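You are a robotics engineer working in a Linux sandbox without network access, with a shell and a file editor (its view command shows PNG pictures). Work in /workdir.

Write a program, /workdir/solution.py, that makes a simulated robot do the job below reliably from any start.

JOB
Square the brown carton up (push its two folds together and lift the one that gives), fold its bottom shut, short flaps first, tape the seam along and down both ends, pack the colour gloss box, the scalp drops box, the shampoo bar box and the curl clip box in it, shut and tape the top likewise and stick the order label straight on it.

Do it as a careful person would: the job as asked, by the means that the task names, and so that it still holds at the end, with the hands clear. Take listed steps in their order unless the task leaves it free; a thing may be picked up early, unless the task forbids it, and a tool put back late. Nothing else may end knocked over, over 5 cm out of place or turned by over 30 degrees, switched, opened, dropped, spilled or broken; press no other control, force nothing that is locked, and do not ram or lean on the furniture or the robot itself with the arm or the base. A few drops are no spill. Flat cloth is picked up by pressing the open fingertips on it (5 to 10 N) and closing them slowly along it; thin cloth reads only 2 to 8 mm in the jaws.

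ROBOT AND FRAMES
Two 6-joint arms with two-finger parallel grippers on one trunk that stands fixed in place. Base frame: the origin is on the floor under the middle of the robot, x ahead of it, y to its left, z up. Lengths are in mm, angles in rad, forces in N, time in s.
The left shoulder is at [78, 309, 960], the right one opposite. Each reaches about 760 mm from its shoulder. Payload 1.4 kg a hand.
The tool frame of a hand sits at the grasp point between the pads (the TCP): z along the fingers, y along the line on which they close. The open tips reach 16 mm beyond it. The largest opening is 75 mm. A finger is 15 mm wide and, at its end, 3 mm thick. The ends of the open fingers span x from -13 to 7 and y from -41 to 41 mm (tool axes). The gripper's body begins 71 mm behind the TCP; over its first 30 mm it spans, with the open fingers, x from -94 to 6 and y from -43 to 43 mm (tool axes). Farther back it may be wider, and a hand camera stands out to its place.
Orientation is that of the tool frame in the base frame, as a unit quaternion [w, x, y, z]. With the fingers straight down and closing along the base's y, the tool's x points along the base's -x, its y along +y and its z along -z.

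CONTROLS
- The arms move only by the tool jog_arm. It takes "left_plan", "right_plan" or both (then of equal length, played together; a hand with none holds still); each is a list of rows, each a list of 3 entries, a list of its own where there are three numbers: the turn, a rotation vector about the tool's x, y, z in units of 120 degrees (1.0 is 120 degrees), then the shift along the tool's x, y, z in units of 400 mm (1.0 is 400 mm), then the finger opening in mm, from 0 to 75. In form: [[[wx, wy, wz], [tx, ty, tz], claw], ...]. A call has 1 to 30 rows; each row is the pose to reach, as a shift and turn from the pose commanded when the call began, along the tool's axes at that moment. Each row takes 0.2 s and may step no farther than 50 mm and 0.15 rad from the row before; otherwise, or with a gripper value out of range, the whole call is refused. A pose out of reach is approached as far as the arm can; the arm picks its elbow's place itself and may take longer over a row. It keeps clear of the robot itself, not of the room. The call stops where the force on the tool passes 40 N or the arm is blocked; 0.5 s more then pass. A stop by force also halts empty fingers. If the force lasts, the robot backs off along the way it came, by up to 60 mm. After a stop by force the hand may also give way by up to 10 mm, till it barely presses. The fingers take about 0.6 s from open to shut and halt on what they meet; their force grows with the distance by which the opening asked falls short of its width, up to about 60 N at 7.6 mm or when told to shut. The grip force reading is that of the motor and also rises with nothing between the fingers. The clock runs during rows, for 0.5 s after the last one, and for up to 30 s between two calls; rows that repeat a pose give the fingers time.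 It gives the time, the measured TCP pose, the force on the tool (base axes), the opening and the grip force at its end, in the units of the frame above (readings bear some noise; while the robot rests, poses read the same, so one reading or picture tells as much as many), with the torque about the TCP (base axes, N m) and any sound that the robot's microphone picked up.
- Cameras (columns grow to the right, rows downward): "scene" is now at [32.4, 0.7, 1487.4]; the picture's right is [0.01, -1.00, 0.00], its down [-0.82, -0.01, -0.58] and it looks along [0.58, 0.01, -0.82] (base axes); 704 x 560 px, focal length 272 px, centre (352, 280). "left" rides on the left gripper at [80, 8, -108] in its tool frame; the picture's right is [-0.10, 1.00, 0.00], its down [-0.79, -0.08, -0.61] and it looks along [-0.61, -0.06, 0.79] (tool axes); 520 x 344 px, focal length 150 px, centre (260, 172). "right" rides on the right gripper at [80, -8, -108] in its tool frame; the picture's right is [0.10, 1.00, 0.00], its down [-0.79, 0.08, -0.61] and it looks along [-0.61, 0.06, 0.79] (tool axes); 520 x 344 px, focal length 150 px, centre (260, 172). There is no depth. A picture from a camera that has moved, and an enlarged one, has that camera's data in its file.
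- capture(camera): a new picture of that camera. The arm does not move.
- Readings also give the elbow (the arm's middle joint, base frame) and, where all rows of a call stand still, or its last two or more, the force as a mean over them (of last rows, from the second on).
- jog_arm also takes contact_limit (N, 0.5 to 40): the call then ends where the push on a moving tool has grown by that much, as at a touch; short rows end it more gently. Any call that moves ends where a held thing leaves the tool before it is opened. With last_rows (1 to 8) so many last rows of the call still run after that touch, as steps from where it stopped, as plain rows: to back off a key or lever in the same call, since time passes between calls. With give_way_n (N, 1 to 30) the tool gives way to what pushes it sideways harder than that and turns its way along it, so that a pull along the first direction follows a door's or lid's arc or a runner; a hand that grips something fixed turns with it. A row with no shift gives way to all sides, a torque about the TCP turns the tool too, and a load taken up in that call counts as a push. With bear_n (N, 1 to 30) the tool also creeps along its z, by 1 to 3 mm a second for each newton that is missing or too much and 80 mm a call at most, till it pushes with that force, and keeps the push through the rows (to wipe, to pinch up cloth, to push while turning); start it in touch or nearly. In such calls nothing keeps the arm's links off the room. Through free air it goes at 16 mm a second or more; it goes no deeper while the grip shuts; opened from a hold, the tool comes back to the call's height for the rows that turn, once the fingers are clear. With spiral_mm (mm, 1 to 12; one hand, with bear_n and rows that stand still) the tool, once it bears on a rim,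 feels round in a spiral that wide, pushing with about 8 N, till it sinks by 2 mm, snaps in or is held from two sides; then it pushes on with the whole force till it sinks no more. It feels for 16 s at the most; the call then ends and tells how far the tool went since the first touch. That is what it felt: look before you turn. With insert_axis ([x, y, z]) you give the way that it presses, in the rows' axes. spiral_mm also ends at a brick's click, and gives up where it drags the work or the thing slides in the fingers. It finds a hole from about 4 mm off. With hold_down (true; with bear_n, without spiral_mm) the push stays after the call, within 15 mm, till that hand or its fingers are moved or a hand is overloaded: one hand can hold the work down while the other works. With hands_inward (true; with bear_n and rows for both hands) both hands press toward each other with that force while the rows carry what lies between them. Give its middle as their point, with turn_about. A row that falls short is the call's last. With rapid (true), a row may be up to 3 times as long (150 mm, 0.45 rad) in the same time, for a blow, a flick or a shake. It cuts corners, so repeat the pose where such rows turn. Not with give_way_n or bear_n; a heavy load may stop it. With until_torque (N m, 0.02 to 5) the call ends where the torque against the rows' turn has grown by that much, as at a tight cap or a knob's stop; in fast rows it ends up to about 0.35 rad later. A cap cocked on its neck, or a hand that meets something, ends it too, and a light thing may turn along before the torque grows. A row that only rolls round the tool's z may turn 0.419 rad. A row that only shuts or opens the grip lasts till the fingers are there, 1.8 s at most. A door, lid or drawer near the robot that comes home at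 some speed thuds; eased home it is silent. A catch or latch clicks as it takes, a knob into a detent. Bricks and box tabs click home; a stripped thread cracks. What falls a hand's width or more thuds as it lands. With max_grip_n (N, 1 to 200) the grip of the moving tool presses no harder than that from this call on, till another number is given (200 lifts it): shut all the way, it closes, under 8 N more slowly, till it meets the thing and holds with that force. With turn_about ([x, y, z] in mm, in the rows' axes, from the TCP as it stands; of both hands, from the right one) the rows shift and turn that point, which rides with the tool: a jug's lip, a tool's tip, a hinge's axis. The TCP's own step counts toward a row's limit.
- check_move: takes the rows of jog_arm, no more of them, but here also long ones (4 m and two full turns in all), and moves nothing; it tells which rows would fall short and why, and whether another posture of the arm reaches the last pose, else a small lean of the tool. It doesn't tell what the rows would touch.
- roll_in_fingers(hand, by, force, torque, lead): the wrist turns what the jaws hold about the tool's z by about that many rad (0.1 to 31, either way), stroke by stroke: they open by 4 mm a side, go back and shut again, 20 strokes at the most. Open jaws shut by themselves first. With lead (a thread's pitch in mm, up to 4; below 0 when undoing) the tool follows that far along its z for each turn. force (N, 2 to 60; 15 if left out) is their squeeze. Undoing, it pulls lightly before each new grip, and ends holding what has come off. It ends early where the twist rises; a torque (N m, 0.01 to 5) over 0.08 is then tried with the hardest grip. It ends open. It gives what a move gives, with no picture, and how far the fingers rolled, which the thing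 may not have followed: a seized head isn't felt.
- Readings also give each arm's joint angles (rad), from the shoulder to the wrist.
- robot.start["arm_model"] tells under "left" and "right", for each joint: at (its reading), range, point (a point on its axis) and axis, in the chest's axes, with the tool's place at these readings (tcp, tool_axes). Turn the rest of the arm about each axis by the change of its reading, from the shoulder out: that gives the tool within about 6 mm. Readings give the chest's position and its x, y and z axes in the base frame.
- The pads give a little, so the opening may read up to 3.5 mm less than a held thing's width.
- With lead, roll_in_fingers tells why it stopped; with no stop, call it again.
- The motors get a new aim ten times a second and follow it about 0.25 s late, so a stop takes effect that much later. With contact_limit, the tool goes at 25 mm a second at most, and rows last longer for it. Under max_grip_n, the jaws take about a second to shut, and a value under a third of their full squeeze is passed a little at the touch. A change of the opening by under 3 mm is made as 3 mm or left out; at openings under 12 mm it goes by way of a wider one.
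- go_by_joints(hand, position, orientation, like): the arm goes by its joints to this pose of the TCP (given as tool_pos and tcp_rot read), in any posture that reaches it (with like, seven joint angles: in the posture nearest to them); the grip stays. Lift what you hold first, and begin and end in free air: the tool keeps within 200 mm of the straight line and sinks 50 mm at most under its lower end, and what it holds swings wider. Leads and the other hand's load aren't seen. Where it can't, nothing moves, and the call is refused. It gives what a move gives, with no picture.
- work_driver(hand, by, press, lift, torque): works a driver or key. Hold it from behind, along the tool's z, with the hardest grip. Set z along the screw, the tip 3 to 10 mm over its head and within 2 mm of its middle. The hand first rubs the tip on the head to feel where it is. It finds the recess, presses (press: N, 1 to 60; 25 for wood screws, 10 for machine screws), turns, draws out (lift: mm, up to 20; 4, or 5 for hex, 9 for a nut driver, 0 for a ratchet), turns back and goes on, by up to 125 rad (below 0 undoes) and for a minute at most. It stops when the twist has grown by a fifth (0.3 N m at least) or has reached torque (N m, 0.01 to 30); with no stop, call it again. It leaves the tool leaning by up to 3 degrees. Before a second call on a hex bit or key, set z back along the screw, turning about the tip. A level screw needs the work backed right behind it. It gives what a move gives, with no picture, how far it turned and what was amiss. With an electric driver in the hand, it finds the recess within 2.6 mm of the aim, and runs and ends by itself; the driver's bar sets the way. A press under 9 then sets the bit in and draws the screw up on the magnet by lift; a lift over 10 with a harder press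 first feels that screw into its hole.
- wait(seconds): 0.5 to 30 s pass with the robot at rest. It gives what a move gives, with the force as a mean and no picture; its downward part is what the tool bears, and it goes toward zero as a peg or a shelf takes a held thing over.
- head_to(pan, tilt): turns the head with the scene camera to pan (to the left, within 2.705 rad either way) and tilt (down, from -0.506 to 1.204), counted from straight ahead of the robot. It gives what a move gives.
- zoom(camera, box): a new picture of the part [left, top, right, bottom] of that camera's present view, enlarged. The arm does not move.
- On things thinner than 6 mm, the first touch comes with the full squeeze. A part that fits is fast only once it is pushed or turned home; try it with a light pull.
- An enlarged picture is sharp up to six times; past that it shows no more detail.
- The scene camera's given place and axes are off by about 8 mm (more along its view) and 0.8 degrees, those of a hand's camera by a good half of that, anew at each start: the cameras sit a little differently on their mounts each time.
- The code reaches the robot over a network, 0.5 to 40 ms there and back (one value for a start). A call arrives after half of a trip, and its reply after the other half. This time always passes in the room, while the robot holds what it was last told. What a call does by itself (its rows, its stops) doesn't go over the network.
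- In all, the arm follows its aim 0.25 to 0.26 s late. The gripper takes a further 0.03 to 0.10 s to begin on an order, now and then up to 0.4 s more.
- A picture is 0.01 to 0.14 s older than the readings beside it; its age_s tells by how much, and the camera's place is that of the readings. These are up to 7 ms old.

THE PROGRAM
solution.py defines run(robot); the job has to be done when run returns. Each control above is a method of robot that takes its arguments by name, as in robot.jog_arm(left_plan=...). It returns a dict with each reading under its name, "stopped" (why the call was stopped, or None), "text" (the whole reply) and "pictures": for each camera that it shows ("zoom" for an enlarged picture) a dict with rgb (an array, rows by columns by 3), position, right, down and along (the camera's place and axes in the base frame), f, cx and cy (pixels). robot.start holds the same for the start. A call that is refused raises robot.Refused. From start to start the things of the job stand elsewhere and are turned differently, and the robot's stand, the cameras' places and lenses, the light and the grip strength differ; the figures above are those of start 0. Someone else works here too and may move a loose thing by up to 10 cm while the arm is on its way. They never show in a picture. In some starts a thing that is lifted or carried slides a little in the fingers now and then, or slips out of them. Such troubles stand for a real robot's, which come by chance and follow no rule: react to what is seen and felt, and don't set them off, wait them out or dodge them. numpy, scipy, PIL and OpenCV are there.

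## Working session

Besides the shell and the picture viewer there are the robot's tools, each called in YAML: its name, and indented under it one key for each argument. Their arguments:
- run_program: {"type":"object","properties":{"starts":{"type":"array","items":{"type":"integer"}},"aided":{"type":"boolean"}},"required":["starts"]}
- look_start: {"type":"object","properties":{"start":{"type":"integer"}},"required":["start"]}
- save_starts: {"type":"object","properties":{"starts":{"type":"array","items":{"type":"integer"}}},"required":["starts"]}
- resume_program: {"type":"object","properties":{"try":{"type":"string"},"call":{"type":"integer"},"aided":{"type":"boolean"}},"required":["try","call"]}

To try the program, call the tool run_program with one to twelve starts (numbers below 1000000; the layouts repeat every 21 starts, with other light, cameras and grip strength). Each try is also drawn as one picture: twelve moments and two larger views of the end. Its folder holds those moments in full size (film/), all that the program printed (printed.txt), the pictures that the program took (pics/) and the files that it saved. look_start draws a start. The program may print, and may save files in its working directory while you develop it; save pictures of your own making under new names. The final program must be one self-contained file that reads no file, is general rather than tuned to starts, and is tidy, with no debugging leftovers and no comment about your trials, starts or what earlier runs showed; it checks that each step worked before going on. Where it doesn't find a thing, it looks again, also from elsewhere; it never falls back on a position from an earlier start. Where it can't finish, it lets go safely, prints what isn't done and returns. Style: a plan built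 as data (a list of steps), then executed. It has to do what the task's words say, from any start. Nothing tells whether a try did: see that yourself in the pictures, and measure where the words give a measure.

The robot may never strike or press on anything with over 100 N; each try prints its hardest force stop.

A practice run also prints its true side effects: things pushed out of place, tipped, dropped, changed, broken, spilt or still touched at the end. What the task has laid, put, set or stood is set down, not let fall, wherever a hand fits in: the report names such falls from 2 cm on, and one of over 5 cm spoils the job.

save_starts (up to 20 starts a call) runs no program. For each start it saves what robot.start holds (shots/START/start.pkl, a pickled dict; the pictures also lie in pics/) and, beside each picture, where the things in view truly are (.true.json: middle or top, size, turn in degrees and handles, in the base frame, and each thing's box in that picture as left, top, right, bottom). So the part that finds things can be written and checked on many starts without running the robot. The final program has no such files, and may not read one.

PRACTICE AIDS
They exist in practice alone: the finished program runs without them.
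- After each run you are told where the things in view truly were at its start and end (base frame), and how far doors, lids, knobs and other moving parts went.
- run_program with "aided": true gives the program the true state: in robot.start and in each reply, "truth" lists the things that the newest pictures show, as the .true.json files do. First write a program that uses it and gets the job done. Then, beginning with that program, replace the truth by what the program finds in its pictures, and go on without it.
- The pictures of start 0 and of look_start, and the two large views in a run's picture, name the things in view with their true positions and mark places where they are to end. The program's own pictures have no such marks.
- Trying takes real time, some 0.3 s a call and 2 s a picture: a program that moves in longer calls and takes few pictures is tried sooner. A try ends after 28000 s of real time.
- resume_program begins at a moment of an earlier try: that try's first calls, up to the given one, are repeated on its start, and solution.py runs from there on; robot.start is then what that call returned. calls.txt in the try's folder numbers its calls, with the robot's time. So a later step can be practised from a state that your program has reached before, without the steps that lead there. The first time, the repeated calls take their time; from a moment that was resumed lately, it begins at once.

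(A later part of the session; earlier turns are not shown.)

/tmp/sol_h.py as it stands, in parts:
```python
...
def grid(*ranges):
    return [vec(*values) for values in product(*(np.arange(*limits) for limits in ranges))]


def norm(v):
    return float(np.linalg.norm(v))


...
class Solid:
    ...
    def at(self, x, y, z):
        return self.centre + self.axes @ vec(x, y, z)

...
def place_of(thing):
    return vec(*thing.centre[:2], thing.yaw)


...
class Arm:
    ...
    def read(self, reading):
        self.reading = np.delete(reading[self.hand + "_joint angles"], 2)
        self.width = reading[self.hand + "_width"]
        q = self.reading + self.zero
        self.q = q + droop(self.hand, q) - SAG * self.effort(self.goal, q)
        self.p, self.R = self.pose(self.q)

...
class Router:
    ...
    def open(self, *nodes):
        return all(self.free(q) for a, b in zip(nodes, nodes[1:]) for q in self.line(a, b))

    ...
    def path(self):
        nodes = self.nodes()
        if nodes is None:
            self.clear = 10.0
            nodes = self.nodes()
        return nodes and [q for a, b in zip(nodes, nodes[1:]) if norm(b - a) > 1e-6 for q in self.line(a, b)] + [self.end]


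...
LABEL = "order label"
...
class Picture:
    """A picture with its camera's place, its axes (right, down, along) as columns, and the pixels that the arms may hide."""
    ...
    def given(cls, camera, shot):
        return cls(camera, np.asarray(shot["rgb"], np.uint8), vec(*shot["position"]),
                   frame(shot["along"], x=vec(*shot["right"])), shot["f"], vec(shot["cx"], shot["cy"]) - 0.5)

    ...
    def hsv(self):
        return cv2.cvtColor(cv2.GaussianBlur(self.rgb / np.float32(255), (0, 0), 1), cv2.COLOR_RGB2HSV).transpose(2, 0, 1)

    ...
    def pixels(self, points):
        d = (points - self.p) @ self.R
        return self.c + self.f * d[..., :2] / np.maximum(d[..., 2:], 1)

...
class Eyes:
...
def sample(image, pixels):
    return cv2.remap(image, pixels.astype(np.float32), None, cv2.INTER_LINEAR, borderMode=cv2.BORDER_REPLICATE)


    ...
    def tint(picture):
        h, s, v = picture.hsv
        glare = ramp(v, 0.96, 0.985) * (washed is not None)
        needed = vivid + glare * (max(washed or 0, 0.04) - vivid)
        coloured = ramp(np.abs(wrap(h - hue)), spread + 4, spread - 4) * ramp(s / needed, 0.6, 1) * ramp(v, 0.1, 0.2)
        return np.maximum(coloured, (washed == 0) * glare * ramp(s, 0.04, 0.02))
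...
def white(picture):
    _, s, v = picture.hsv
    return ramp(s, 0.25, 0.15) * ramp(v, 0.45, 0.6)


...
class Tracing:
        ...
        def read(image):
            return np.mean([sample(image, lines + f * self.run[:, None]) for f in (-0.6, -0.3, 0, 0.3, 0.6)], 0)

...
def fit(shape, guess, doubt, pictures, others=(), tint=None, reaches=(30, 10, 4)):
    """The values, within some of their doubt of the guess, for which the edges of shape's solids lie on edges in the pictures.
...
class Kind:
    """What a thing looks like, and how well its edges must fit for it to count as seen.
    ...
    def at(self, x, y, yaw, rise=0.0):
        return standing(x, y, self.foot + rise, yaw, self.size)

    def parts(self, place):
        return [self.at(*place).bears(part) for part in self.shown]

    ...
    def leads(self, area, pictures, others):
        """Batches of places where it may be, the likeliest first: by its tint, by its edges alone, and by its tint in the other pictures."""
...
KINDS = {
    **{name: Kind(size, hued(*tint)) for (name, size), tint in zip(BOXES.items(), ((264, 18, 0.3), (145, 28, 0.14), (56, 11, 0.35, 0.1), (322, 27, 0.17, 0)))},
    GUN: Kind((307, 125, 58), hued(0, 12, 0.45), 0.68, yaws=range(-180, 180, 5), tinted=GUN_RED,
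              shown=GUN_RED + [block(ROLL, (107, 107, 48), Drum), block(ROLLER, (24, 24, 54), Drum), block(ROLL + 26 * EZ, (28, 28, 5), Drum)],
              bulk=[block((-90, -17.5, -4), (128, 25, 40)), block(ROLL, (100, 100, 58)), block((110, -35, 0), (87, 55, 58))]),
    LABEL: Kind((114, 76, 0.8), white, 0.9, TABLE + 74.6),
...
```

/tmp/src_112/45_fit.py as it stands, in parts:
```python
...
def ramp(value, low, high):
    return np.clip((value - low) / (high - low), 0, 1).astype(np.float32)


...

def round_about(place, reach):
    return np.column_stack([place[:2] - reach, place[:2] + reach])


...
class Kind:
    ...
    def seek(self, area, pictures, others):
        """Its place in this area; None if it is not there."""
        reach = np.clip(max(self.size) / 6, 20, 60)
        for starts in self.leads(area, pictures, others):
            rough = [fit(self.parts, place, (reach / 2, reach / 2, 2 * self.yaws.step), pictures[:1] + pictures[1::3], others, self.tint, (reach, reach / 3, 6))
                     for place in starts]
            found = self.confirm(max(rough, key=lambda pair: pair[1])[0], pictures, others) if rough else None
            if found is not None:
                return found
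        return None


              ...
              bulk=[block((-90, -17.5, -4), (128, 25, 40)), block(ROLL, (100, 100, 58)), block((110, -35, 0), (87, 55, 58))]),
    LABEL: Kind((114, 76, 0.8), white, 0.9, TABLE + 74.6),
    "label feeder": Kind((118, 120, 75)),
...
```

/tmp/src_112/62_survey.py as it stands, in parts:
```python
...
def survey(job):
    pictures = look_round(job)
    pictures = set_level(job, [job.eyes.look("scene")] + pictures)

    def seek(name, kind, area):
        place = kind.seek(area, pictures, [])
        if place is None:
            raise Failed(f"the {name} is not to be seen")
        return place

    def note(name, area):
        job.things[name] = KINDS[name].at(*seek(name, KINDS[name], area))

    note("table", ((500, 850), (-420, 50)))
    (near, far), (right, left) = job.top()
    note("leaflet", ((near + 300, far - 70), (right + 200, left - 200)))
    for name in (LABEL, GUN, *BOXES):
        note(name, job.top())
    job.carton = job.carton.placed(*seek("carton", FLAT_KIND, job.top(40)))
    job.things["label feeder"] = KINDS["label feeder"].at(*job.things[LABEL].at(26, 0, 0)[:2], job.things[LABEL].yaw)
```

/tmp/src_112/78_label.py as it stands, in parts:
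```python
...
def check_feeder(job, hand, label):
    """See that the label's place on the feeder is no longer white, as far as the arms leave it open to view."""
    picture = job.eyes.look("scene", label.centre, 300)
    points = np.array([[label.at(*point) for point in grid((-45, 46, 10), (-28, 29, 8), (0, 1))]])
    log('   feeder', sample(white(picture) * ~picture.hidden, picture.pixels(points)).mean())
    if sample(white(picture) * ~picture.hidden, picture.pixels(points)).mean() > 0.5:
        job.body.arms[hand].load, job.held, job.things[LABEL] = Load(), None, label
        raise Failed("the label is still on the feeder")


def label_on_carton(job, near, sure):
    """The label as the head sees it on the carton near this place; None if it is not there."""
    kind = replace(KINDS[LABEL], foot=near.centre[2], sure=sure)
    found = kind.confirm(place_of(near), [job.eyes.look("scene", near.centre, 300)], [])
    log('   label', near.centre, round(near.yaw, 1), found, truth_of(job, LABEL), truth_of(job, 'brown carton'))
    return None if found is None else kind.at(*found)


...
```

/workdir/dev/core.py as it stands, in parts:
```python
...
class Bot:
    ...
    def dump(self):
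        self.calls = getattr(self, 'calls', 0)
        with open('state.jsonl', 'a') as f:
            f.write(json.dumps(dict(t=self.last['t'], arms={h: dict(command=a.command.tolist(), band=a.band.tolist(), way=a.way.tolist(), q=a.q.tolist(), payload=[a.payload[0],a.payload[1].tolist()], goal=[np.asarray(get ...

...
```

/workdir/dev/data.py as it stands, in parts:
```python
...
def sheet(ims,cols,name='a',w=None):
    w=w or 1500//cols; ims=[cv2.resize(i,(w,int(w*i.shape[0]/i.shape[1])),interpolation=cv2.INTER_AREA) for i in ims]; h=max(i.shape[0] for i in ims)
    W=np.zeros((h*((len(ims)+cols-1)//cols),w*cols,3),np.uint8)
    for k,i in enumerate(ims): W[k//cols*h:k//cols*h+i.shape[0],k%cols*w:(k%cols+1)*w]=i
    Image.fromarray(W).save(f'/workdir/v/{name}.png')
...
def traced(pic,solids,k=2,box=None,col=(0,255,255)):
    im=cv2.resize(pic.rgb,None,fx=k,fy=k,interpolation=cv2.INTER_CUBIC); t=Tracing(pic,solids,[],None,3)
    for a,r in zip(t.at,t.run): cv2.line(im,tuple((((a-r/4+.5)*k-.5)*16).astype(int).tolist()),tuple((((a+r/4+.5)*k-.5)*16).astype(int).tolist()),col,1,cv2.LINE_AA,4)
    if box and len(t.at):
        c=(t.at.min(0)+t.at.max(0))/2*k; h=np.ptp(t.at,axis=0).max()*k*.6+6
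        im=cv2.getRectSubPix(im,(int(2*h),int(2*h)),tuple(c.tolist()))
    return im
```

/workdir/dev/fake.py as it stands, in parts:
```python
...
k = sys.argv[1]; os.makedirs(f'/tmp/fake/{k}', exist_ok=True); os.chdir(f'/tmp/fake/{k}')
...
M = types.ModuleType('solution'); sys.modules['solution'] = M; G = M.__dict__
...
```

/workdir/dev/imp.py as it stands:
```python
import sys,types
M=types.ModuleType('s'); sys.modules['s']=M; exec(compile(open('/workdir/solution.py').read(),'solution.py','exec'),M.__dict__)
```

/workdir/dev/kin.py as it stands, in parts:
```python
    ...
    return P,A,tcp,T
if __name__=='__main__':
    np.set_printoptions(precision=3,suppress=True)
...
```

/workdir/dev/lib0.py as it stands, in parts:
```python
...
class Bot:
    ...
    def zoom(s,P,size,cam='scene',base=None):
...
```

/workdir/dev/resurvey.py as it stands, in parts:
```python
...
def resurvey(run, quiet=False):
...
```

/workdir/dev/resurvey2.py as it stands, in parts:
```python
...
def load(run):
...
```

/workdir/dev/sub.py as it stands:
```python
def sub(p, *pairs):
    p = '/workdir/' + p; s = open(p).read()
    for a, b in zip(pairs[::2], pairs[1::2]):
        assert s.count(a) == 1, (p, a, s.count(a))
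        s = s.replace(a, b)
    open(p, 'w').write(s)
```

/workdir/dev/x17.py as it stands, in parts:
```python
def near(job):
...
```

```bash
cd /workdir && cat > /tmp/lt.py <<'E'
import sys
exec(open('/workdir/dev/resurvey2.py').read())
os.chdir('/tmp')
class Stop(Exception): pass
def pics_of(run):
    c=f'/tmp/pp_{run}.pkl'
    if os.path.exists(c): return pickle.load(open(c,'rb'))
    got={}
    old=Kind.seek
    def seek(s,area,p,o): got['p']=p; return None
    Kind.seek=seek; resurvey(run,True); Kind.seek=old
    P=[Picture(p.camera,p.rgb,p.p,p.R,p.f,p.c,p.hidden) for p in got['p']]; pickle.dump(P,open(c,'wb')); return P
if __name__=='__main__':
  for run in sys.argv[1:]:
    pics=pics_of(run); k=KINDS['table']; area=((500, 850), (-420, 50)); reach=60; M.log=lambda *a:None
    ims=[]
    for n,g in zip(range(4),k.leads(area,pics,[])):
        if n==1: continue
        for place in g:
            r=fit(k.parts, place, (reach / 2, reach / 2, 2), pics[:1] + pics[1::3], [], k.tint, (reach, reach / 3, 6)); print(run,n,place.round(),r[0].round(1),round(r[1],2),flush=True)
            ims.append(traced(pics[0],k.parts(r[0]),1))
    if run.endswith('123'): sheet(ims[:5]+[np.uint8(255*k.tint(pics[0])[...,None].repeat(3,2))],3)
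E
export OMP_NUM_THREADS=1; time (python3 /tmp/lt.py 116_start123 > /tmp/l1.txt 2>&1 & python3 /tmp/lt.py 116_start132 > /tmp/l2.txt 2>&1; wait); cat /tmp/l1.txt /tmp/l2.txt; ls /tmp/rs_*; grep -h "^table" runs/*/out.txt | head -3; python3 - <<'E'
import pickle,glob
print(open('/workdir/dev/fake.py').read()[:900])
E
```

```text
116_start123 0 [ 535. -288.    0.] [ 546.3 -219.3    0.5] 0.6
116_start123 0 [ 551. -434.    2.] [ 545.8 -429.4    0.3] 0.37
116_start123 0 [ 519. -337.    2.] [ 442.9 -210.4   -6.1] 0.82
116_start123 0 [ 697. -288.   -1.] [ 692.8 -207.4   -0.2] 0.76
116_start123 0 [535.  53.   0.] [475.6  74.2  -6.4] 0.8
116_start123 0 [ 551. -239.    2.] [ 545.7 -218.3    0.5] 0.6
116_start123 2 [ 698. -216.    0.] [ 692.3 -215.5   -0.2] 0.76
116_start123 3 [ 729. -191.    0.] [ 693.2 -212.5   -0.3] 0.76
116_start123 3 [ 713. -450.   -2.] [ 691.7 -429.9   -0.2] 0.46
116_start123 3 [ 729. -369.    0.] [ 693.1 -208.5   -0.3] 0.76
116_start123 3 [ 729. -288.    0.] [ 692.6 -205.6   -0.3] 0.76
116_start123 3 [ 729. -110.   -2.] [ 692.5 -207.5   -0.3] 0.76
116_start123 3 [ 762. -239.    0.] [ 692.6 -213.7   -0.3] 0.76
116_start132 0 [ 697. -320.    0.] [ 689.1 -272.    -0.1] 0.74
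116_start132 0 [ 551. -320.    2.] [ 657.9 -271.9    0.1] 0.61
116_start132 0 [551.   4.  -1.] [477.7 -83.3  -6.7] 0.72
116_start132 0 [ 697. -385.    0.] [ 690.6 -272.2   -0.2] 0.74
116_start132 0 [ 551. -385.    2.] [ 657.4 -272.     0. ] 0.61
116_start132 0 [535. -61.  -1.] [ 464.3 -196.3   -7.2] 0.71
116_start132 2 [ 698. -276.    0.] [ 690.8 -272.6   -0.2] 0.74
116_start132 3 [ 746. -158.    0.] [ 712.6 -256.3   -3.9] 0.54
116_start132 3 [ 746. -450.    0.] [ 691.7 -432.1   -0.8] 0.44
116_start132 3 [ 746. -369.    0.] [ 690.9 -272.6   -0.3] 0.74
116_start132 3 [ 746. -288.    0.] [ 689.6 -272.5   -0.3] 0.74
116_start132 3 [ 729. -223.    0.] [ 689.1 -271.6   -0.2] 0.74
116_start132 3 [ 778. -223.    0.] [ 764.1 -266.9    1.6] 0.46
/tmp/rs_089_start28.pkl
/tmp/rs_089_start32.pkl
/tmp/rs_090_start41.pkl
/tmp/rs_096_start53.pkl
/tmp/rs_100_start57.pkl
/tmp/rs_100_start58.pkl
/tmp/rs_100_start59.pkl
/tmp/rs_100_start60.pkl
/tmp/rs_100_start61.pkl
/tmp/rs_100_start62.pkl
/tmp/rs_100_start63.pkl
/tmp/rs_100_start64.pkl
/tmp/rs_100_start65.pkl
/tmp/rs_100_start66.pkl
/tmp/rs_100_start67.pkl
/tmp/rs_100_start68.pkl
/tmp/rs_116_start123.pkl
/tmp/rs_116_start132.pkl
table t=23.5 l p=[435.7  -4.7 752.7] e=[-4.3  1.1 -0.4] re=[ 0.4  1.1 -0.1] F=[-0.9  1.6  5.6] w=0.0
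table t=23.5 r p=[ 439.4 -429.4  755.2] e=[-0.6 -1.1 -0.5] re=[0.  0.2 0. ] F=[-0.9  0.4  8. ] w=0.0
table t=11.7 l p=[ 288.7 -134.8  748.2] e=[-2.3  9.  -5.7] re=[1.5 0.5 0.4] F=[-0.2 -1.7  7.5] w=0.0
"""Dry run of solution.py on a perfect robot from the surveyed layouts: fake.py K [last step]"""
import sys, pickle, os, json, types, numpy as np
k = sys.argv[1]; os.makedirs(f'/tmp/fake/{k}', exist_ok=True); os.chdir(f'/tmp/fake/{k}')
if os.path.exists('out.txt'): os.remove('out.txt')
M = types.ModuleType('solution'); sys.modules['solution'] = M; G = M.__dict__
exec(compile(open('/tmp/sol_fake.py').read(), 'solution.py', 'exec'), G)
class Fake:
    class Refused(Exception): pass
    start = {}; t = 0
    def reply(s):
        out = dict(t=round(s.t, 1), stopped=None, text='')
        for h, a in s.job.body.arms.items():
            q = a.solve(a.goal.moved(-8 * M.unit(a.goal.force)) if h == 'right' and a.goal.force[1] > 1.5 and s.job.carton.angle < 12 and s.job.body.left.goal.force[2] < -10 else a.goal); q = np.clip(q - a.zero - M.droop(h, q) + M.SAG * a.effort(a.goal, q), M.LOW, M.HIGH
real	0m20.586s
user	0m34.475s
sys	0m0.519s
```

View /workdir/v/a.png

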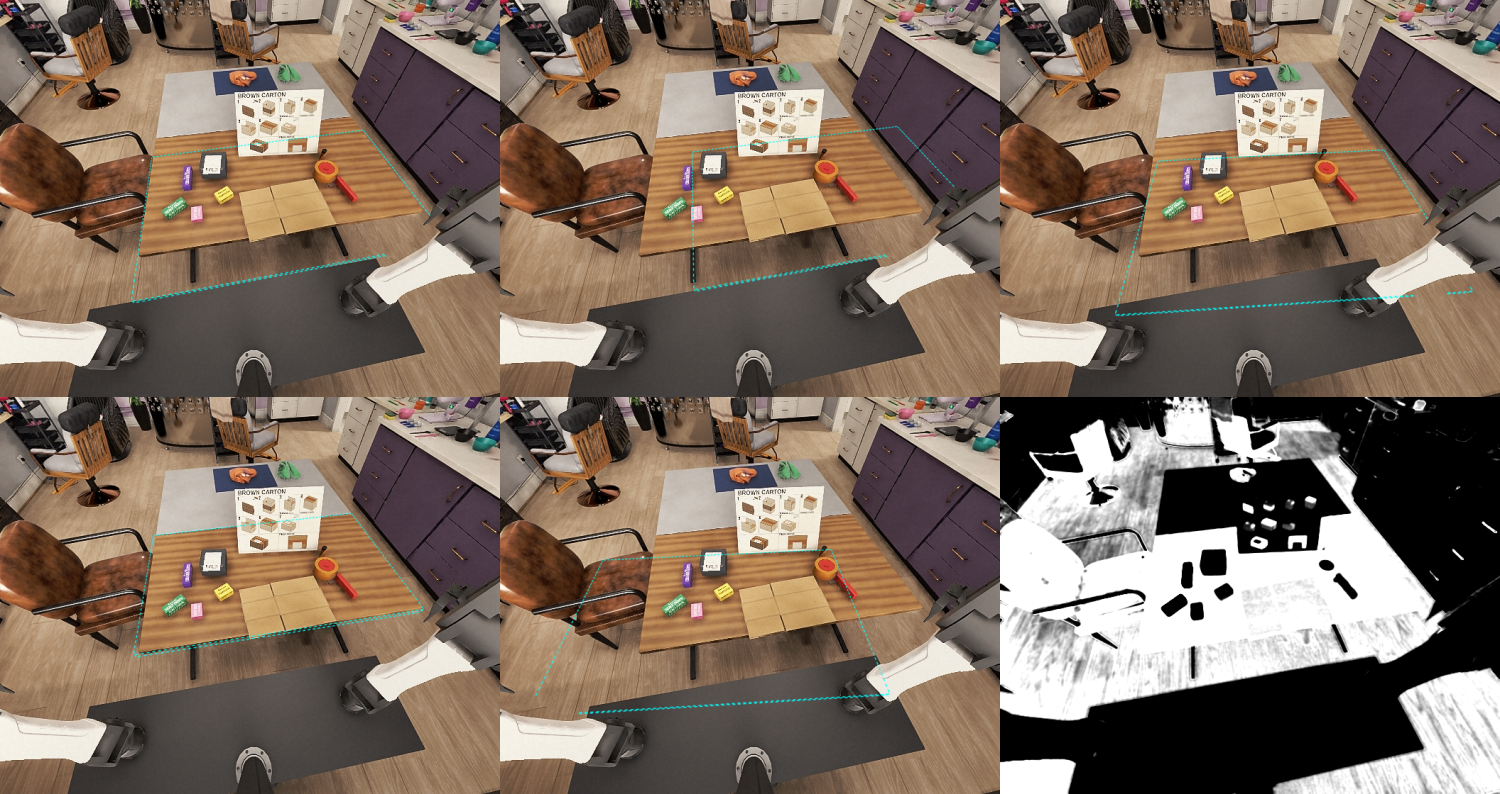

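save_starts:
  starts: [121,122,124,125,126,127,128,129,130,131,93,94,95,96,97,98,99,91,92]

```text
shots/121: start.pkl, pics/000_scene.true.json, pics/000_right.true.json, pics/000_left.true.json
shots/122: start.pkl, pics/000_scene.true.json, pics/000_right.true.json, pics/000_left.true.json
shots/124: start.pkl, pics/000_scene.true.json, pics/000_right.true.json, pics/000_left.true.json
shots/125: start.pkl, pics/000_scene.true.json, pics/000_right.true.json, pics/000_left.true.json
shots/126: start.pkl, pics/000_scene.true.json, pics/000_right.true.json, pics/000_left.true.json
shots/127: start.pkl, pics/000_scene.true.json, pics/000_right.true.json, pics/000_left.true.json
shots/128: start.pkl, pics/000_scene.true.json, pics/000_right.true.json, pics/000_left.true.json
shots/129: start.pkl, pics/000_scene.true.json, pics/000_right.true.json, pics/000_left.true.json
shots/130: start.pkl, pics/000_scene.true.json, pics/000_right.true.json, pics/000_left.true.json
shots/131: start.pkl, pics/000_scene.true.json, pics/000_right.true.json, pics/000_left.true.json
shots/93: start.pkl, pics/000_scene.true.json, pics/000_right.true.json, pics/000_left.true.json
shots/94: start.pkl, pics/000_scene.true.json, pics/000_right.true.json, pics/000_left.true.json
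shots/95: start.pkl, pics/000_scene.true.json, pics/000_right.true.json, pics/000_left.true.json
shots/96: start.pkl, pics/000_scene.true.json, pics/000_right.true.json, pics/000_left.true.json
shots/97: start.pkl, pics/000_scene.true.json, pics/000_right.true.json, pics/000_left.true.json
shots/98: start.pkl, pics/000_scene.true.json, pics/000_right.true.json, pics/000_left.true.json
shots/99: start.pkl, pics/000_scene.true.json, pics/000_right.true.json, pics/000_left.true.json
shots/91: start.pkl, pics/000_scene.true.json, pics/000_right.true.json, pics/000_left.true.json
shots/92: start.pkl, pics/000_scene.true.json, pics/000_right.true.json, pics/000_left.true.json
```

```bash
cd /workdir && grep -n "pickle\|json" dev/fake.py | cut -c1-220; cat > /tmp/fe.py <<'E'
exec(open('/workdir/dev/data.py').read())
lab={}
for f in glob.glob('/workdir/shots/*/pics/*.true.json'):
    for t in json.load(open(f))['things']:
        if t['name']=='order label': lab[int(f.split('/')[3])%21]=t
print(sorted(lab))
for d in sorted(glob.glob('/workdir/runs/11[06]_start*')):
    k=int(d.split('start')[1])%21
    if k not in lab: continue
    L=KINDS[LABEL].at(*lab[k]['centre'][:2],lab[k]['yaw']+90); pts=np.array([[L.at(*point) for point in grid((-40, 41, 10), (-20, 21, 8), (0, 1))]])
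    out=[]
    for f in sorted(glob.glob(d+'/pics/*zoom.png'),key=lambda f:int(os.path.basename(f).split('_')[0]))[-22:]:
        j=json.load(open(f[:-4]+'.json')); j['rgb']=np.array(Image.open(f).convert('RGB')); p=Picture.given('scene',j)
        if norm(p.pixels(L.centre)-p.size/2)>70 or p.p[2]<1400: continue
        h,s,v=p.hsv; u=p.pixels(pts); m=np.median(v)
        out.append(f"{sample(white(p),u).mean():.2f}/v{np.median(sample(v,u)):.2f}/m{m:.2f}/s{np.median(sample(s,u)):.2f}")
    print(d[-12:],*out[:5])
E
python3 /tmp/fe.py
```

```text
2:import sys, pickle, os, json, types, numpy as np
[0, 1, 2, 3, 4, 5, 6, 7, 8, 9, 10, 11, 12, 13, 14, 15, 16, 17, 18, 19, 20]
110_start100
110_start101 0.84/v0.85/m0.57/s0.03 0.84/v0.89/m0.42/s0.05 0.11/v0.39/m0.64/s0.12
110_start102 0.93/v0.92/m0.64/s0.01 0.00/v0.13/m0.46/s0.13 0.09/v0.35/m0.61/s0.10
110_start103 1.00/v0.97/m0.72/s0.00 0.02/v0.36/m0.62/s0.10 0.12/v0.43/m0.69/s0.13
110_start104 0.98/v0.96/m0.74/s0.00 0.76/v0.73/m0.50/s0.05 0.21/v0.48/m0.71/s0.19
/110_start93 0.82/v0.83/m0.49/s0.02 0.00/v0.25/m0.36/s0.21 0.05/v0.34/m0.53/s0.23
/110_start94
/110_start95 1.00/v0.99/m0.77/s0.05 0.42/v0.51/m0.68/s0.14 0.50/v0.52/m0.74/s0.14
/110_start96 0.98/v0.94/m0.62/s0.00 0.09/v0.32/m0.43/s0.15 0.14/v0.45/m0.68/s0.17
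/110_start97 0.93/v0.97/m0.71/s0.00 0.11/v0.28/m0.44/s0.06 0.11/v0.39/m0.67/s0.07
/110_start98 0.97/v0.90/m0.54/s0.02 0.00/v0.29/m0.54/s0.10 0.00/v0.32/m0.56/s0.10
/110_start99 0.96/v0.96/m0.70/s0.00 0.11/v0.39/m0.66/s0.08 0.11/v0.39/m0.67/s0.08
116_start121 0.96/v0.91/m0.52/s0.02 0.00/v0.26/m0.36/s0.16 0.03/v0.42/m0.60/s0.22
116_start122 0.90/v0.82/m0.50/s0.00 0.94/v0.94/m0.40/s0.01 0.01/v0.40/m0.61/s0.17
116_start123
116_start124 0.98/v0.96/m0.70/s0.03 0.11/v0.38/m0.66/s0.07 0.11/v0.39/m0.67/s0.07
116_start125 0.98/v0.98/m0.73/s0.00 0.93/v0.80/m0.54/s0.05 0.19/v0.47/m0.72/s0.18
116_start126 0.98/v0.97/m0.72/s0.00 0.41/v0.40/m0.47/s0.04 0.94/v0.97/m0.61/s0.00 0.98/v0.97/m0.72/s0.00 0.00/v0.32/m0.49/s0.06
116_start127 0.88/v0.90/m0.87/s0.01 0.24/v0.34/m0.68/s0.02 0.16/v0.48/m0.86/s0.02
116_start128 0.97/v0.99/m0.55/s0.00 0.11/v0.39/m0.64/s0.08 0.11/v0.39/m0.64/s0.08
116_start129 0.84/v0.97/m0.73/s0.00 0.33/v0.21/m0.48/s0.04 0.05/v0.42/m0.70/s0.11
116_start130 0.66/v0.55/m0.80/s0.13 0.67/v0.55/m0.82/s0.13 0.09/v0.35/m0.58/s0.11 0.66/v0.55/m0.80/s0.13 0.68/v0.55/m0.82/s0.13
116_start131 0.88/v0.95/m0.46/s0.09 0.00/v0.24/m0.37/s0.15 0.00/v0.31/m0.45/s0.27
116_start132 0.98/v0.97/m0.75/s0.05 0.15/v0.16/m0.56/s0.09 0.11/v0.42/m0.73/s0.05
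```

```bash
cd /workdir && python3 - <<'E'
exec(open('/workdir/dev/sub.py').read())
sub('src/45_fit.py',
"""def round_about(""", '''def paper(picture):
    """White, and hardly darker than most of the picture: under a bright exposure, grey looks white too."""
    v = picture.hsv[2]
    return white(picture) * ramp(v / np.median(v), 0.76, 0.9)


def round_about(''',
"LABEL: Kind((114, 76, 0.8), white,", "LABEL: Kind((114, 76, 0.8), paper,",
"""                     for place in starts]
""", """                     for place in starts]
            rough = [(place, score) for place, score in rough if norm(place[:2] - np.clip(place[:2], *np.transpose(area))) < 25]
""")
sub('src/78_label.py', "sample(white(picture) * ~picture.hidden, picture.pixels(points)).mean())", "sample(paper(picture) * ~picture.hidden, picture.pixels(points)).mean())",
"if sample(white(picture)", "if sample(paper(picture)",
"replace(KINDS[LABEL], foot=near.centre[2], sure=sure)", "replace(KINDS[LABEL], tint=white, foot=near.centre[2], sure=sure)")
sub('src/62_survey.py', 'note("table", ((500, 850), (-420, 50)))', 'note("table", ((580, 850), (-420, 50)))')
E
dev/mk.sh dev/x21.py; grep -n "table" dev/fake.py dev/harness.py | cut -c1-260; cat > /tmp/rs.py <<'E'
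import sys
exec(open('/workdir/dev/resurvey2.py').read())
os.chdir('/tmp')
job,_=resurvey(sys.argv[1]); print('    table',place_of(job.things['table']).round(1))
E
export OMP_NUM_THREADS=1; time (printf '116_start%s\n' 123 127 130 132 121 122 124 125 128 131 | xargs -P2 -I{} sh -c 'echo $(python3 /tmp/rs.py {} 2>&1 | tail -2)')
```

```text
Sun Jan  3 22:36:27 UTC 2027
116_start123 None [0.62, 1.23, 1.43, 0.82, 0.98, 1.14, 1.18, 1.14, 0.82] [] [ 461.7 -227.1 92.4] table [ 691.1 -222.4 -0. ]
116_start127 None [0.69, 1.01, 1.42, 0.81, 0.97, 1.0, 1.02, 0.81, 0.73] [] [ 397.8 -143.2 113.8] table [ 594.2 -109.6 0.1]
116_start132 None [0.69, 1.14, 1.39, 0.89, 1.11, 1.06, 1.08, 1.08, 0.81] [] [ 484.6 -318.5 85.5] table [ 698.2 -272.2 0.1]
116_start130 None [0.54, 1.1, 1.42, 0.9, 1.12, 1.24, 0.93, 1.12, 0.67] [] [ 396.6 -245.9 94.6] table [ 580.4 -220.4 0.6]
116_start122 None [0.7, 1.04, 1.42, 0.83, 1.11, 1.23, 1.09, 1.24, 0.79] [] [ 421.7 -147.7 89.1] table [ 594.5 -117.5 0.1]
116_start121 None [0.67, 1.0, 1.27, 0.88, 1.15, 1.22, 1.13, 1.29, 0.77] [] [ 446.8 -266.4 116.5] table [ 632.2 -271.6 -0.6]
116_start124 None [0.6, 1.01, 1.36, 0.92, 1.04, 1.12, 1.11, 1.18, 0.82] [] [ 419.7 -306.5 74. ] table [ 583.1 -281.2 -0.6]
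116_start125 None [0.76, 1.09, 1.42, 0.82, 0.97, 1.08, 1.02, 1.21, 0.74] [] [ 482.2 -178.8 92.2] table [ 688.5 -171.1 -0.5]
116_start131 None [0.77, 1.16, 1.44, 0.89, 1.2, 1.33, 1.23, 1.33, 0.84] [] [ 526.2 -267.8 90.1] table [ 687.2 -268. -0.1]
116_start128 None [0.66, 1.16, 1.45, 0.85, 1.14, 1.17, 1.09, 1.29, 0.76] [] [ 416.1 -158.3 72.1] table [ 589.1 -161.1 0.3]
real	3m46.785s
user	6m56.767s
sys	0m7.283s
```

View /workdir/runs/116_start132/film.png

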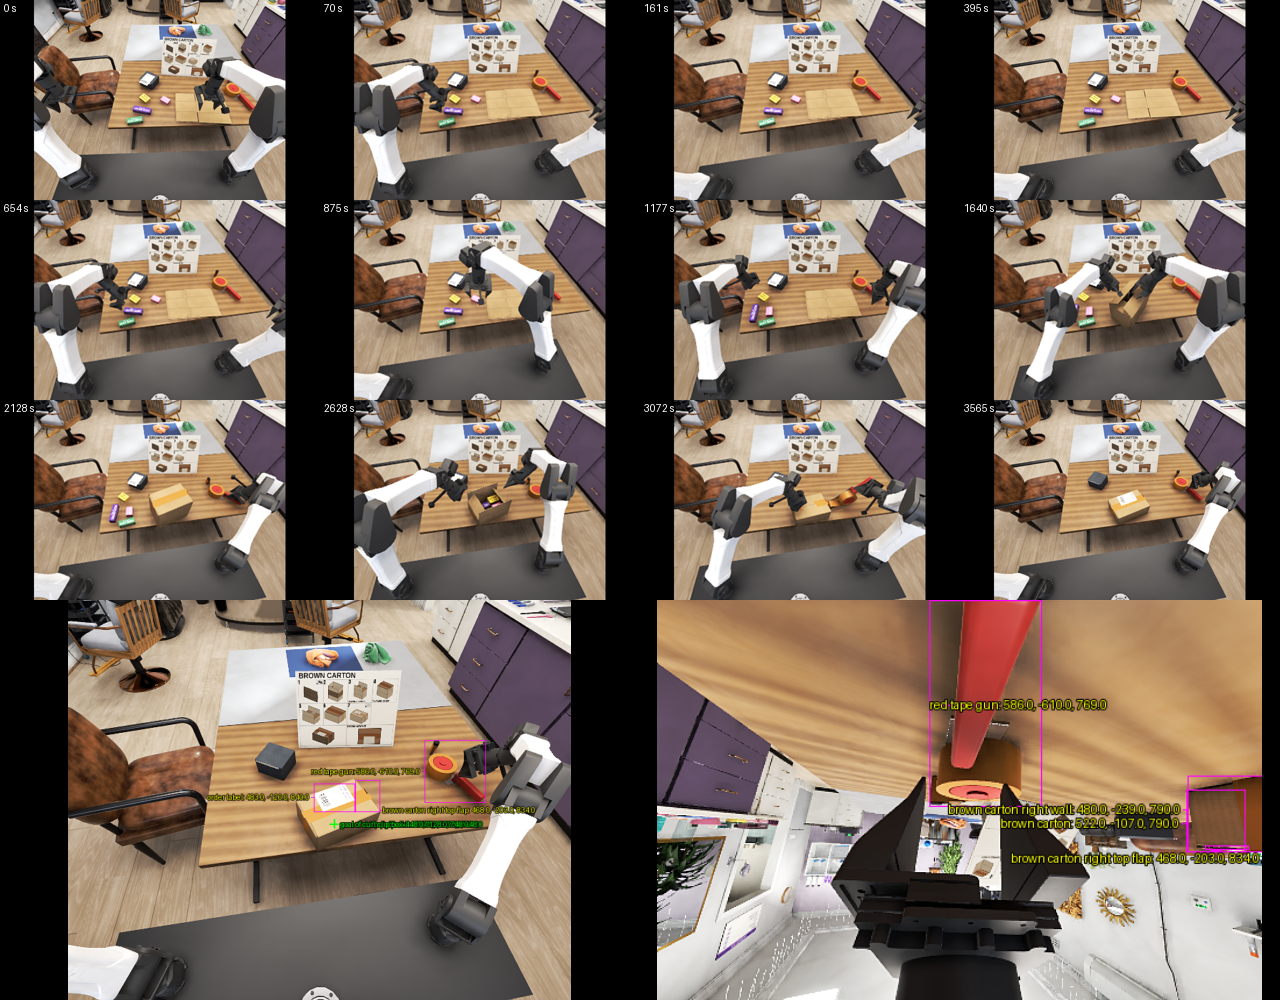

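```bash
cd /workdir && cat > /tmp/tb.py <<'E'
import sys
exec(open('/tmp/lt.py').read().split("if __name__=='__main__':\n  for")[0])
p=pics_of(sys.argv[1]); M.log=lambda *a:print(sys.argv[1],*a)
KINDS['table'].seek(((580, 850), (-420, 50)),p,[])
E
export OMP_NUM_THREADS=1; time (printf '%s\n' 110_start9{3,4,5,6,7,8,9} 089_start28 096_start50 100_start63 100_start66 116_start126 | xargs -P2 -I{} sh -c 'echo $(python3 /tmp/tb.py {} 2>&1 | tail -2)'); sed -i 's/sample(white(p),u).mean():.2f}\/v.*")$/sample(paper(p),u).mean():.2f}")/' /tmp/fe.py; python3 /tmp/fe.py | tr '\n' ';'; cat src/80_plan.py
```

```text
110_start94 confirm [ 637.3 -276.9 -0.8] 0.84
110_start93 confirm [ 695. -213. -0.7] 0.7
110_start96 confirm [ 585.2 -219.6 -0. ] 0.68
110_start95 confirm [ 580.5 -273.8 -0.7] 0.65
110_start98 confirm [ 685. -227.1 -0.2] 0.67
110_start97 confirm [ 572.6 -320.9 -0.4] 0.64
File "<string>", line 13, in load IndexError: list index out of range
File "<string>", line 13, in load IndexError: list index out of range
File "<string>", line 13, in load IndexError: list index out of range
File "<string>", line 13, in load IndexError: list index out of range
110_start99 confirm [ 629. -221.7 -0.4] 0.66
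116_start126 confirm [ 740.9 -247.2 0.7] 0.57
[0, 1, 2, 3, 4, 5, 6, 7, 8, 9, 10, 11, 12, 13, 14, 15, 16, 17, 18, 19, 20];110_start100;110_start101 0.84 0.84 0.11;110_start102 0.92 0.00 0.09;110_start103 0.99 0.02 0.11;110_start104 0.97 0.76 0.11;/110_start93 0.82 0.00 0.05;/110_start94;/110_start95 1.00 0.13 0.11;/110_start96 0.98 0.09 0.11;/110_start97 0.90 0.11 0.11;/110_start98 0.97 0.00 0.00;/110_start99 0.92 0.11 0.11;116_start121 0.96 0.00 0.03;116_start122 0.90 0.94 0.00;116_start123;116_start124 0.96 0.11 0.11;116_start125 0.98 0.93 0.11;116_start126 0.92 0.41 0.93 0.92 0.00;116_start127 0.74 0.24 0.00;116_start128 0.97 0.11 0.11;116_start129 0.82 0.33 0.00;116_start130 0.11 0.11 0.09 0.11 0.11;116_start131 0.88 0.00 0.00;116_start132 0.96 0.15 0.11;

# ---------------------------------------------------------------- the plan

ATTEMPTS = 6


@dataclass
class Step:
    what: str
    do: callable
    args: tuple = ()


PLAN = [Step("look the table over", survey),
        Step("make room for the carton", make_room),
        Step("square the carton up", square_up),
        Step("fold the bottom's short flaps", fold_short, (BOTTOM,)),
        Step("fold the bottom's long flaps", fold_long, (BOTTOM,)),
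        Step("tape the bottom over one end", tape, (BOTTOM,)),
        Step("tape the bottom over the other end", tape, (BOTTOM,)),
        Step("turn the carton upright", turn_upright),
        *(Step(f"pack the {name}", pack, (name,)) for name in BOXES),
        Step("fold the top's short flaps", fold_short, (TOP,)),
        Step("fold the top's long flaps", fold_long, (TOP,)),
        Step("tape the top over one end", tape, (TOP,)),
        Step("tape the top over the other end", tape, (TOP,)),
        Step("lay the label on the carton", lay_label),
        Step("press the label down", press_label),
        Step("put the tape gun back", return_gun)]


def let_go(job, for_good):
    """After a mishap: stop pushing, let go of what should not be held, put back what is, and take the hands away.

    The label, which would stick wherever it is put, stays in the hand while there is another try.
    """
    body = job.body
    for hand in SIDE:
        body.halt(hand)
    if job.slipped():
        note_fall(job)
    body.move(**{h: Way(grip=min(arm.width + 30, OPEN) if job.idle(h) and not arm.goal.grip and arm.width > 1 else None) for h, arm in body.arms.items()},
              hold=3)
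    for hand in SIDE:
        with suppress(Crowded):
            body.back_off(hand, job.solids())
    with suppress(Failed):
        job.park(*filter(job.idle, SIDE))
    if job.held and (job.held.name != LABEL or for_good):
        put_back(job)
    job.park(*filter(job.idle, SIDE))


def attempt(job, step):
    """Whether the step was done; after a mishap it is begun again from a new look."""
    for k in range(1, ATTEMPTS + 1):
        try:
            step.do(job, *step.args)
            return True
        except (Failed, job.body.robot.Refused) as mishap:
            print(f"{step.what}: {mishap}")
            log('MISHAP', step.what, mishap, '#', job.body.robot.n)
        for _ in range(3):
            with suppress(Failed, job.body.robot.Refused):
                let_go(job, k == ATTEMPTS)
                break
        else:
            break
    return False


def run(robot):
    job = Job(robot)
    for k, step in enumerate(PLAN):
        if not attempt(job, step):
            print("Not done: " + "; ".join(left.what for left in PLAN[k:]) + ".")
            return
    print("The carton is packed, taped and labelled.")
real	1m44.133s
user	3m6.440s
sys	0m6.245s
```

```bash
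cd /workdir && python3 dev/clean.py && cp solution.py dev/sol_117.py && grep -n "log(\|tag=\|see(\|peek(\|truth" solution.py; python3 -c "import solution"; diff dev/sol_116.py solution.py
```

```text
undefined set()
unused {None, '__post_init__', '__init__', '_'}
edges {'eye'}
2884 lines; longest 166
814:        logs = np.log(cv2.GaussianBlur(self.rgb.astype(np.float32), (0, 0), 0.7) + 25)
1016:    shade = h + 12 * np.log(v + 0.02)
1025a1026,1031
> def paper(picture):
>     """White, and hardly darker than most of the picture: under a bright exposure, grey looks white too."""
>     v = picture.hsv[2]
>     return white(picture) * ramp(v / np.median(v), 0.76, 0.9)
> 
> 
1220a1227
>             rough = [(place, score) for place, score in rough if norm(place[:2] - np.clip(place[:2], *np.transpose(area))) < 25]
1236c1243
<     LABEL: Kind((114, 76, 0.8), white, 0.9, TABLE + 74.6),
---
>     LABEL: Kind((114, 76, 0.8), paper, 0.9, TABLE + 74.6),
1557c1564
<     note("table", ((500, 850), (-420, 50)))
---
>     note("table", ((580, 850), (-420, 50)))
2733c2740
<     if sample(white(picture) * ~picture.hidden, picture.pixels(points)).mean() > 0.5:
---
>     if sample(paper(picture) * ~picture.hidden, picture.pixels(points)).mean() > 0.5:
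2740c2747
<     kind = replace(KINDS[LABEL], foot=near.centre[2], sure=sure)
---
>     kind = replace(KINDS[LABEL], tint=white, foot=near.centre[2], sure=sure)
```

run_program:
  starts: [133,134,135,136,137,138,139,140,141,144,151,153]

```text
start 133: the program ran to its end; ended at 2550 s after 1299 calls; force stops 0; side effects: none; picture: runs/119_start133/film.png
truly, at the start (base frame, mm): brown carton middle [364.0, -80.0, 742.0], turned -71.0 degrees; colour gloss box middle [395.0, 281.0, 758.0], turned -11.0 degrees; brown carton inside top [324.0, -93.0, 818.0], turned -71.0 degrees; scalp drops box middle [313.0, 119.0, 758.0], turned -169.0 degrees; shampoo bar box middle [514.0, 159.0, 755.0], turned 76.0 degrees; curl clip box middle [416.0, 136.0, 752.0], turned 53.0 degrees; order label middle [622.0, 126.0, 815.0], turned -110.0 degrees; brown carton left bottom flap middle [275.0, -73.0, 748.0], turned to 0.0 degrees (shut 90.0, open 0.0); brown carton front bottom flap middle [283.0, -108.0, 742.0], turned to 0.0 degrees (shut 90.0, open 0.0); brown carton left wall middle [353.0, -46.0, 748.0], turned to 2.0 degrees (shut 90.0, open 0.0); brown carton left top flap middle [431.0, -20.0, 748.0], turned to 0.0 degrees (shut 90.0, open 0.0); brown carton front top flap middle [446.0, -52.0, 742.0], turned to 0.0 degrees (shut 90.0, open 0.0); brown carton back bottom flap middle [331.0, -249.0, 751.0], turned to 0.0 degrees (shut 90.0, open 0.0); brown carton back wall middle [413.0, -221.0, 751.0], turned to 178.0 degrees (shut 90.0, open 0.0); brown carton back top flap middle [494.0, -194.0, 751.0], turned to 0.0 degrees (shut 90.0, open 0.0); label feeder middle [646.0, 118.0, 777.0], turned -110.0 degrees
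truly, at the end (base frame, mm): brown carton middle [509.0, -120.0, 790.0], turned -72.0 degrees; colour gloss box middle [392.0, -119.0, 765.0], turned 19.0 degrees; scalp drops box middle [447.0, -96.0, 765.0], turned 18.0 degrees; shampoo bar box middle [377.0, -107.0, 798.0], turned -166.0 degrees; curl clip box middle [448.0, -80.0, 796.0], turned -162.0 degrees; order label middle [472.0, -144.0, 840.0], turned -161.0 degrees; red tape gun middle [455.0, -516.0, 769.0], turned 12.0 degrees; brown carton right wall middle [472.0, -254.0, 790.0], turned to 87.5 degrees (shut 90.0, open 0.0); brown carton right top flap middle [459.0, -218.0, 832.0], turned to 93.9 degrees (shut 90.0, open 0.0); brown carton back wall middle [365.0, -175.0, 790.0], turned to 92.5 degrees (shut 90.0, open 0.0); brown carton back top flap middle [401.0, -163.0, 838.0], turned to 90.0 degrees (shut 90.0, open 0.0); brown carton back bottom flap middle [401.0, -163.0, 742.0], turned to 90.0 degrees (shut 90.0, open 0.0); brown carton front top flap middle [473.0, -132.0, 838.0], turned to 90.3 degrees (shut 90.0, open 0.0); brown carton front bottom flap middle [473.0, -132.0, 742.0], turned to 90.0 degrees (shut 90.0, open 0.0); carton leaflet middle [748.0, -244.0, 873.0], turned -87.0 degrees
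truly, parts that move: brown carton left bottom flap turns from 90 (shut) to 0 (open) degrees: 0 at the start, 0 to 152.1 on the way, 89.7 at the end; brown carton front bottom flap turns from 90 (shut) to 0 (open) degrees: 0 at the start, -1.6 to 90.4 on the way, 90 at the end; brown carton left wall turns from 90 (shut) to 0 (open) degrees: 2 at the start, 2 to 135 on the way, 87.5 at the end; brown carton left top flap turns from 90 (shut) to 0 (open) degrees: 0 at the start, -5.6 to 105.3 on the way, 89.9 at the end; brown carton front top flap turns from 90 (shut) to 0 (open) degrees: 0 at the start, -1 to 90.5 on the way, 90.3 at the end; brown carton back bottom flap turns from 90 (shut) to 0 (open) degrees: 0 at the start, -9.3 to 90.3 on the way, 90 at the end; brown carton back wall turns from 90 (shut) to 0 (open) degrees: 178 at the start, 45 to 178 on the way, 92.5 at the end; brown carton back top flap turns from 90 (shut) to 0 (open) degrees: 0 at the start, -2.6 to 90.1 on the way, 90 at the end
The carton is packed, taped and labelled.

start 134: the program ran to its end; ended at 2614 s after 1339 calls; force stops 1, the hardest at 40 N; side effects: none; picture: runs/119_start134/film.png
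truly, at the start (base frame, mm): colour gloss box middle [548.0, 307.0, 758.0], turned -98.0 degrees; brown carton inside top [457.0, -70.0, 818.0], turned -94.0 degrees; scalp drops box middle [446.0, 135.0, 758.0], turned -71.0 degrees; shampoo bar box middle [627.0, 165.0, 755.0], turned 176.0 degrees; curl clip box middle [608.0, 66.0, 752.0], turned 165.0 degrees; order label middle [714.0, 124.0, 815.0], turned -100.0 degrees; brown carton front bottom flap middle [413.0, -67.0, 742.0], turned to 0.0 degrees (shut 90.0, open 0.0); brown carton left bottom flap middle [419.0, -33.0, 748.0], turned to 0.0 degrees (shut 90.0, open 0.0); brown carton back bottom flap middle [404.0, -217.0, 751.0], turned to 0.0 degrees (shut 90.0, open 0.0); brown carton left wall middle [501.0, -38.0, 748.0], turned to 2.0 degrees (shut 90.0, open 0.0); brown carton back wall middle [490.0, -222.0, 751.0], turned to 178.0 degrees (shut 90.0, open 0.0); brown carton left top flap middle [583.0, -43.0, 748.0], turned to 0.0 degrees (shut 90.0, open 0.0); brown carton back top flap middle [576.0, -228.0, 751.0], turned to 0.0 degrees (shut 90.0, open 0.0)
truly, at the end (base frame, mm): brown carton middle [504.0, -105.0, 790.0], turned -79.0 degrees; colour gloss box middle [395.0, -89.0, 765.0], turned 11.0 degrees; brown carton inside top [429.0, -119.0, 748.0], turned -79.0 degrees; scalp drops box middle [449.0, -72.0, 765.0], turned 9.0 degrees; shampoo bar box middle [383.0, -64.0, 798.0], turned 10.0 degrees; curl clip box middle [448.0, -58.0, 796.0], turned 9.0 degrees; order label middle [394.0, -135.0, 840.0], turned -167.0 degrees; red tape gun middle [680.0, -554.0, 769.0], turned -10.0 degrees; brown carton right wall middle [450.0, -232.0, 790.0], turned to 87.4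 degrees (shut 90.0, open 0.0); brown carton right top flap middle [442.0, -195.0, 834.0], turned to 89.9 degrees (shut 90.0, open 0.0); carton leaflet middle [837.0, -185.0, 873.0], turned -91.0 degrees
truly, parts that move: brown carton front bottom flap turns from 90 (shut) to 0 (open) degrees: 0 at the start, 0 to 90.4 on the way, 90 at the end; brown carton left bottom flap turns from 90 (shut) to 0 (open) degrees: 0 at the start, 0 to 152.3 on the way, 89.7 at the end; brown carton back bottom flap turns from 90 (shut) to 0 (open) degrees: 0 at the start, -8.9 to 90.4 on the way, 90 at the end; brown carton left wall turns from 90 (shut) to 0 (open) degrees: 2 at the start, 2 to 135 on the way, 87.4 at the end; brown carton back wall turns from 90 (shut) to 0 (open) degrees: 178 at the start, 45 to 178 on the way, 92.6 at the end; brown carton left top flap turns from 90 (shut) to 0 (open) degrees: 0 at the start, -4.6 to 105.2 on the way, 89.9 at the end; brown carton back top flap turns from 90 (shut) to 0 (open) degrees: 0 at the start, -2.5 to 90.3 on the way, 90.2 at the end; brown carton front top flap turns from 90 (shut) to 0 (open) degrees: 0 at the start, -2 to 90.3 on the way, 90.1 at the end
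The carton is packed, taped and labelled.

start 135: the program ran to its end; ended at 2966 s after 1566 calls; force stops 2, the hardest at 40 N; side effects: none; picture: runs/119_start135/film.png
truly, at the start (base frame, mm): brown carton middle [540.0, -145.0, 742.0], turned -90.0 degrees; colour gloss box middle [542.0, 198.0, 758.0], turned 113.0 degrees; brown carton inside top [498.0, -145.0, 818.0], turned -90.0 degrees; scalp drops box middle [455.0, 95.0, 758.0], turned -90.0 degrees; shampoo bar box middle [383.0, 22.0, 755.0], turned -166.0 degrees; curl clip box middle [595.0, 79.0, 752.0], turned -109.0 degrees; order label middle [690.0, 80.0, 815.0], turned -90.0 degrees; brown carton front bottom flap middle [454.0, -145.0, 742.0], turned to 0.0 degrees (shut 90.0, open 0.0); brown carton left bottom flap middle [458.0, -110.0, 748.0], turned to 0.0 degrees (shut 90.0, open 0.0); brown carton back bottom flap middle [454.0, -295.0, 751.0], turned to 0.0 degrees (shut 90.0, open 0.0); brown carton left wall middle [540.0, -110.0, 748.0], turned to 2.0 degrees (shut 90.0, open 0.0); brown carton back wall middle [540.0, -295.0, 751.0], turned to 178.0 degrees (shut 90.0, open 0.0); brown carton left top flap middle [622.0, -110.0, 748.0], turned to 0.0 degrees (shut 90.0, open 0.0); brown carton front top flap middle [626.0, -145.0, 742.0], turned to 0.0 degrees (shut 90.0, open 0.0); brown carton back top flap middle [626.0, -295.0, 751.0], turned to 0.0 degrees (shut 90.0, open 0.0)
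truly, at the end (base frame, mm): brown carton middle [519.0, -95.0, 790.0], turned -65.0 degrees; colour gloss box middle [405.0, -108.0, 765.0], turned -153.0 degrees; scalp drops box middle [452.0, -77.0, 765.0], turned 25.0 degrees; shampoo bar box middle [394.0, -91.0, 798.0], turned 26.0 degrees; curl clip box middle [450.0, -56.0, 796.0], turned 19.0 degrees; order label middle [487.0, -122.0, 840.0], turned -153.0 degrees; red tape gun middle [558.0, -534.0, 769.0], turned 9.0 degrees; brown carton right wall middle [499.0, -231.0, 790.0], turned to 87.5 degrees (shut 90.0, open 0.0); brown carton right top flap middle [482.0, -198.0, 832.0], turned to 93.2 degrees (shut 90.0, open 0.0); brown carton back wall middle [383.0, -166.0, 790.0], turned to 92.5 degrees (shut 90.0, open 0.0); brown carton back top flap middle [418.0, -150.0, 838.0], turned to 89.7 degrees (shut 90.0, open 0.0); brown carton back bottom flap middle [418.0, -150.0, 742.0], turned to 90.0 degrees (shut 90.0, open 0.0); brown carton front top flap middle [485.0, -111.0, 838.0], turned to 90.2 degrees (shut 90.0, open 0.0)
truly, parts that move: brown carton front bottom flap turns from 90 (shut) to 0 (open) degrees: 0 at the start, 0 to 90.4 on the way, 90 at the end; brown carton left bottom flap turns from 90 (shut) to 0 (open) degrees: 0 at the start, 0 to 152.6 on the way, 89.7 at the end; brown carton back bottom flap turns from 90 (shut) to 0 (open) degrees: 0 at the start, -9.4 to 90.3 on the way, 90 at the end; brown carton left wall turns from 90 (shut) to 0 (open) degrees: 2 at the start, 2 to 135 on the way, 87.5 at the end; brown carton back wall turns from 90 (shut) to 0 (open) degrees: 178 at the start, 45 to 178 on the way, 92.5 at the end; brown carton left top flap turns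 from 90 (shut) to 0 (open) degrees: 0 at the start, -9.8 to 105.1 on the way, 89.9 at the end; brown carton front top flap turns from 90 (shut) to 0 (open) degrees: 0 at the start, -1.3 to 90.5 on the way, 90.2 at the end; brown carton back top flap turns from 90 (shut) to 0 (open) degrees: 0 at the start, -3.1 to 90.3 on the way, 89.7 at the end
square the carton up: a hand has run into something or lost its hold
square the carton up: a hand has run into something or lost its hold
pack the curl clip box: the curl clip box is no longer where it was
The carton is packed, taped and labelled.

start 136: the program ran to its end; ended at 2711 s after 1369 calls; force stops 0; side effects: none; picture: runs/119_start136/film.png
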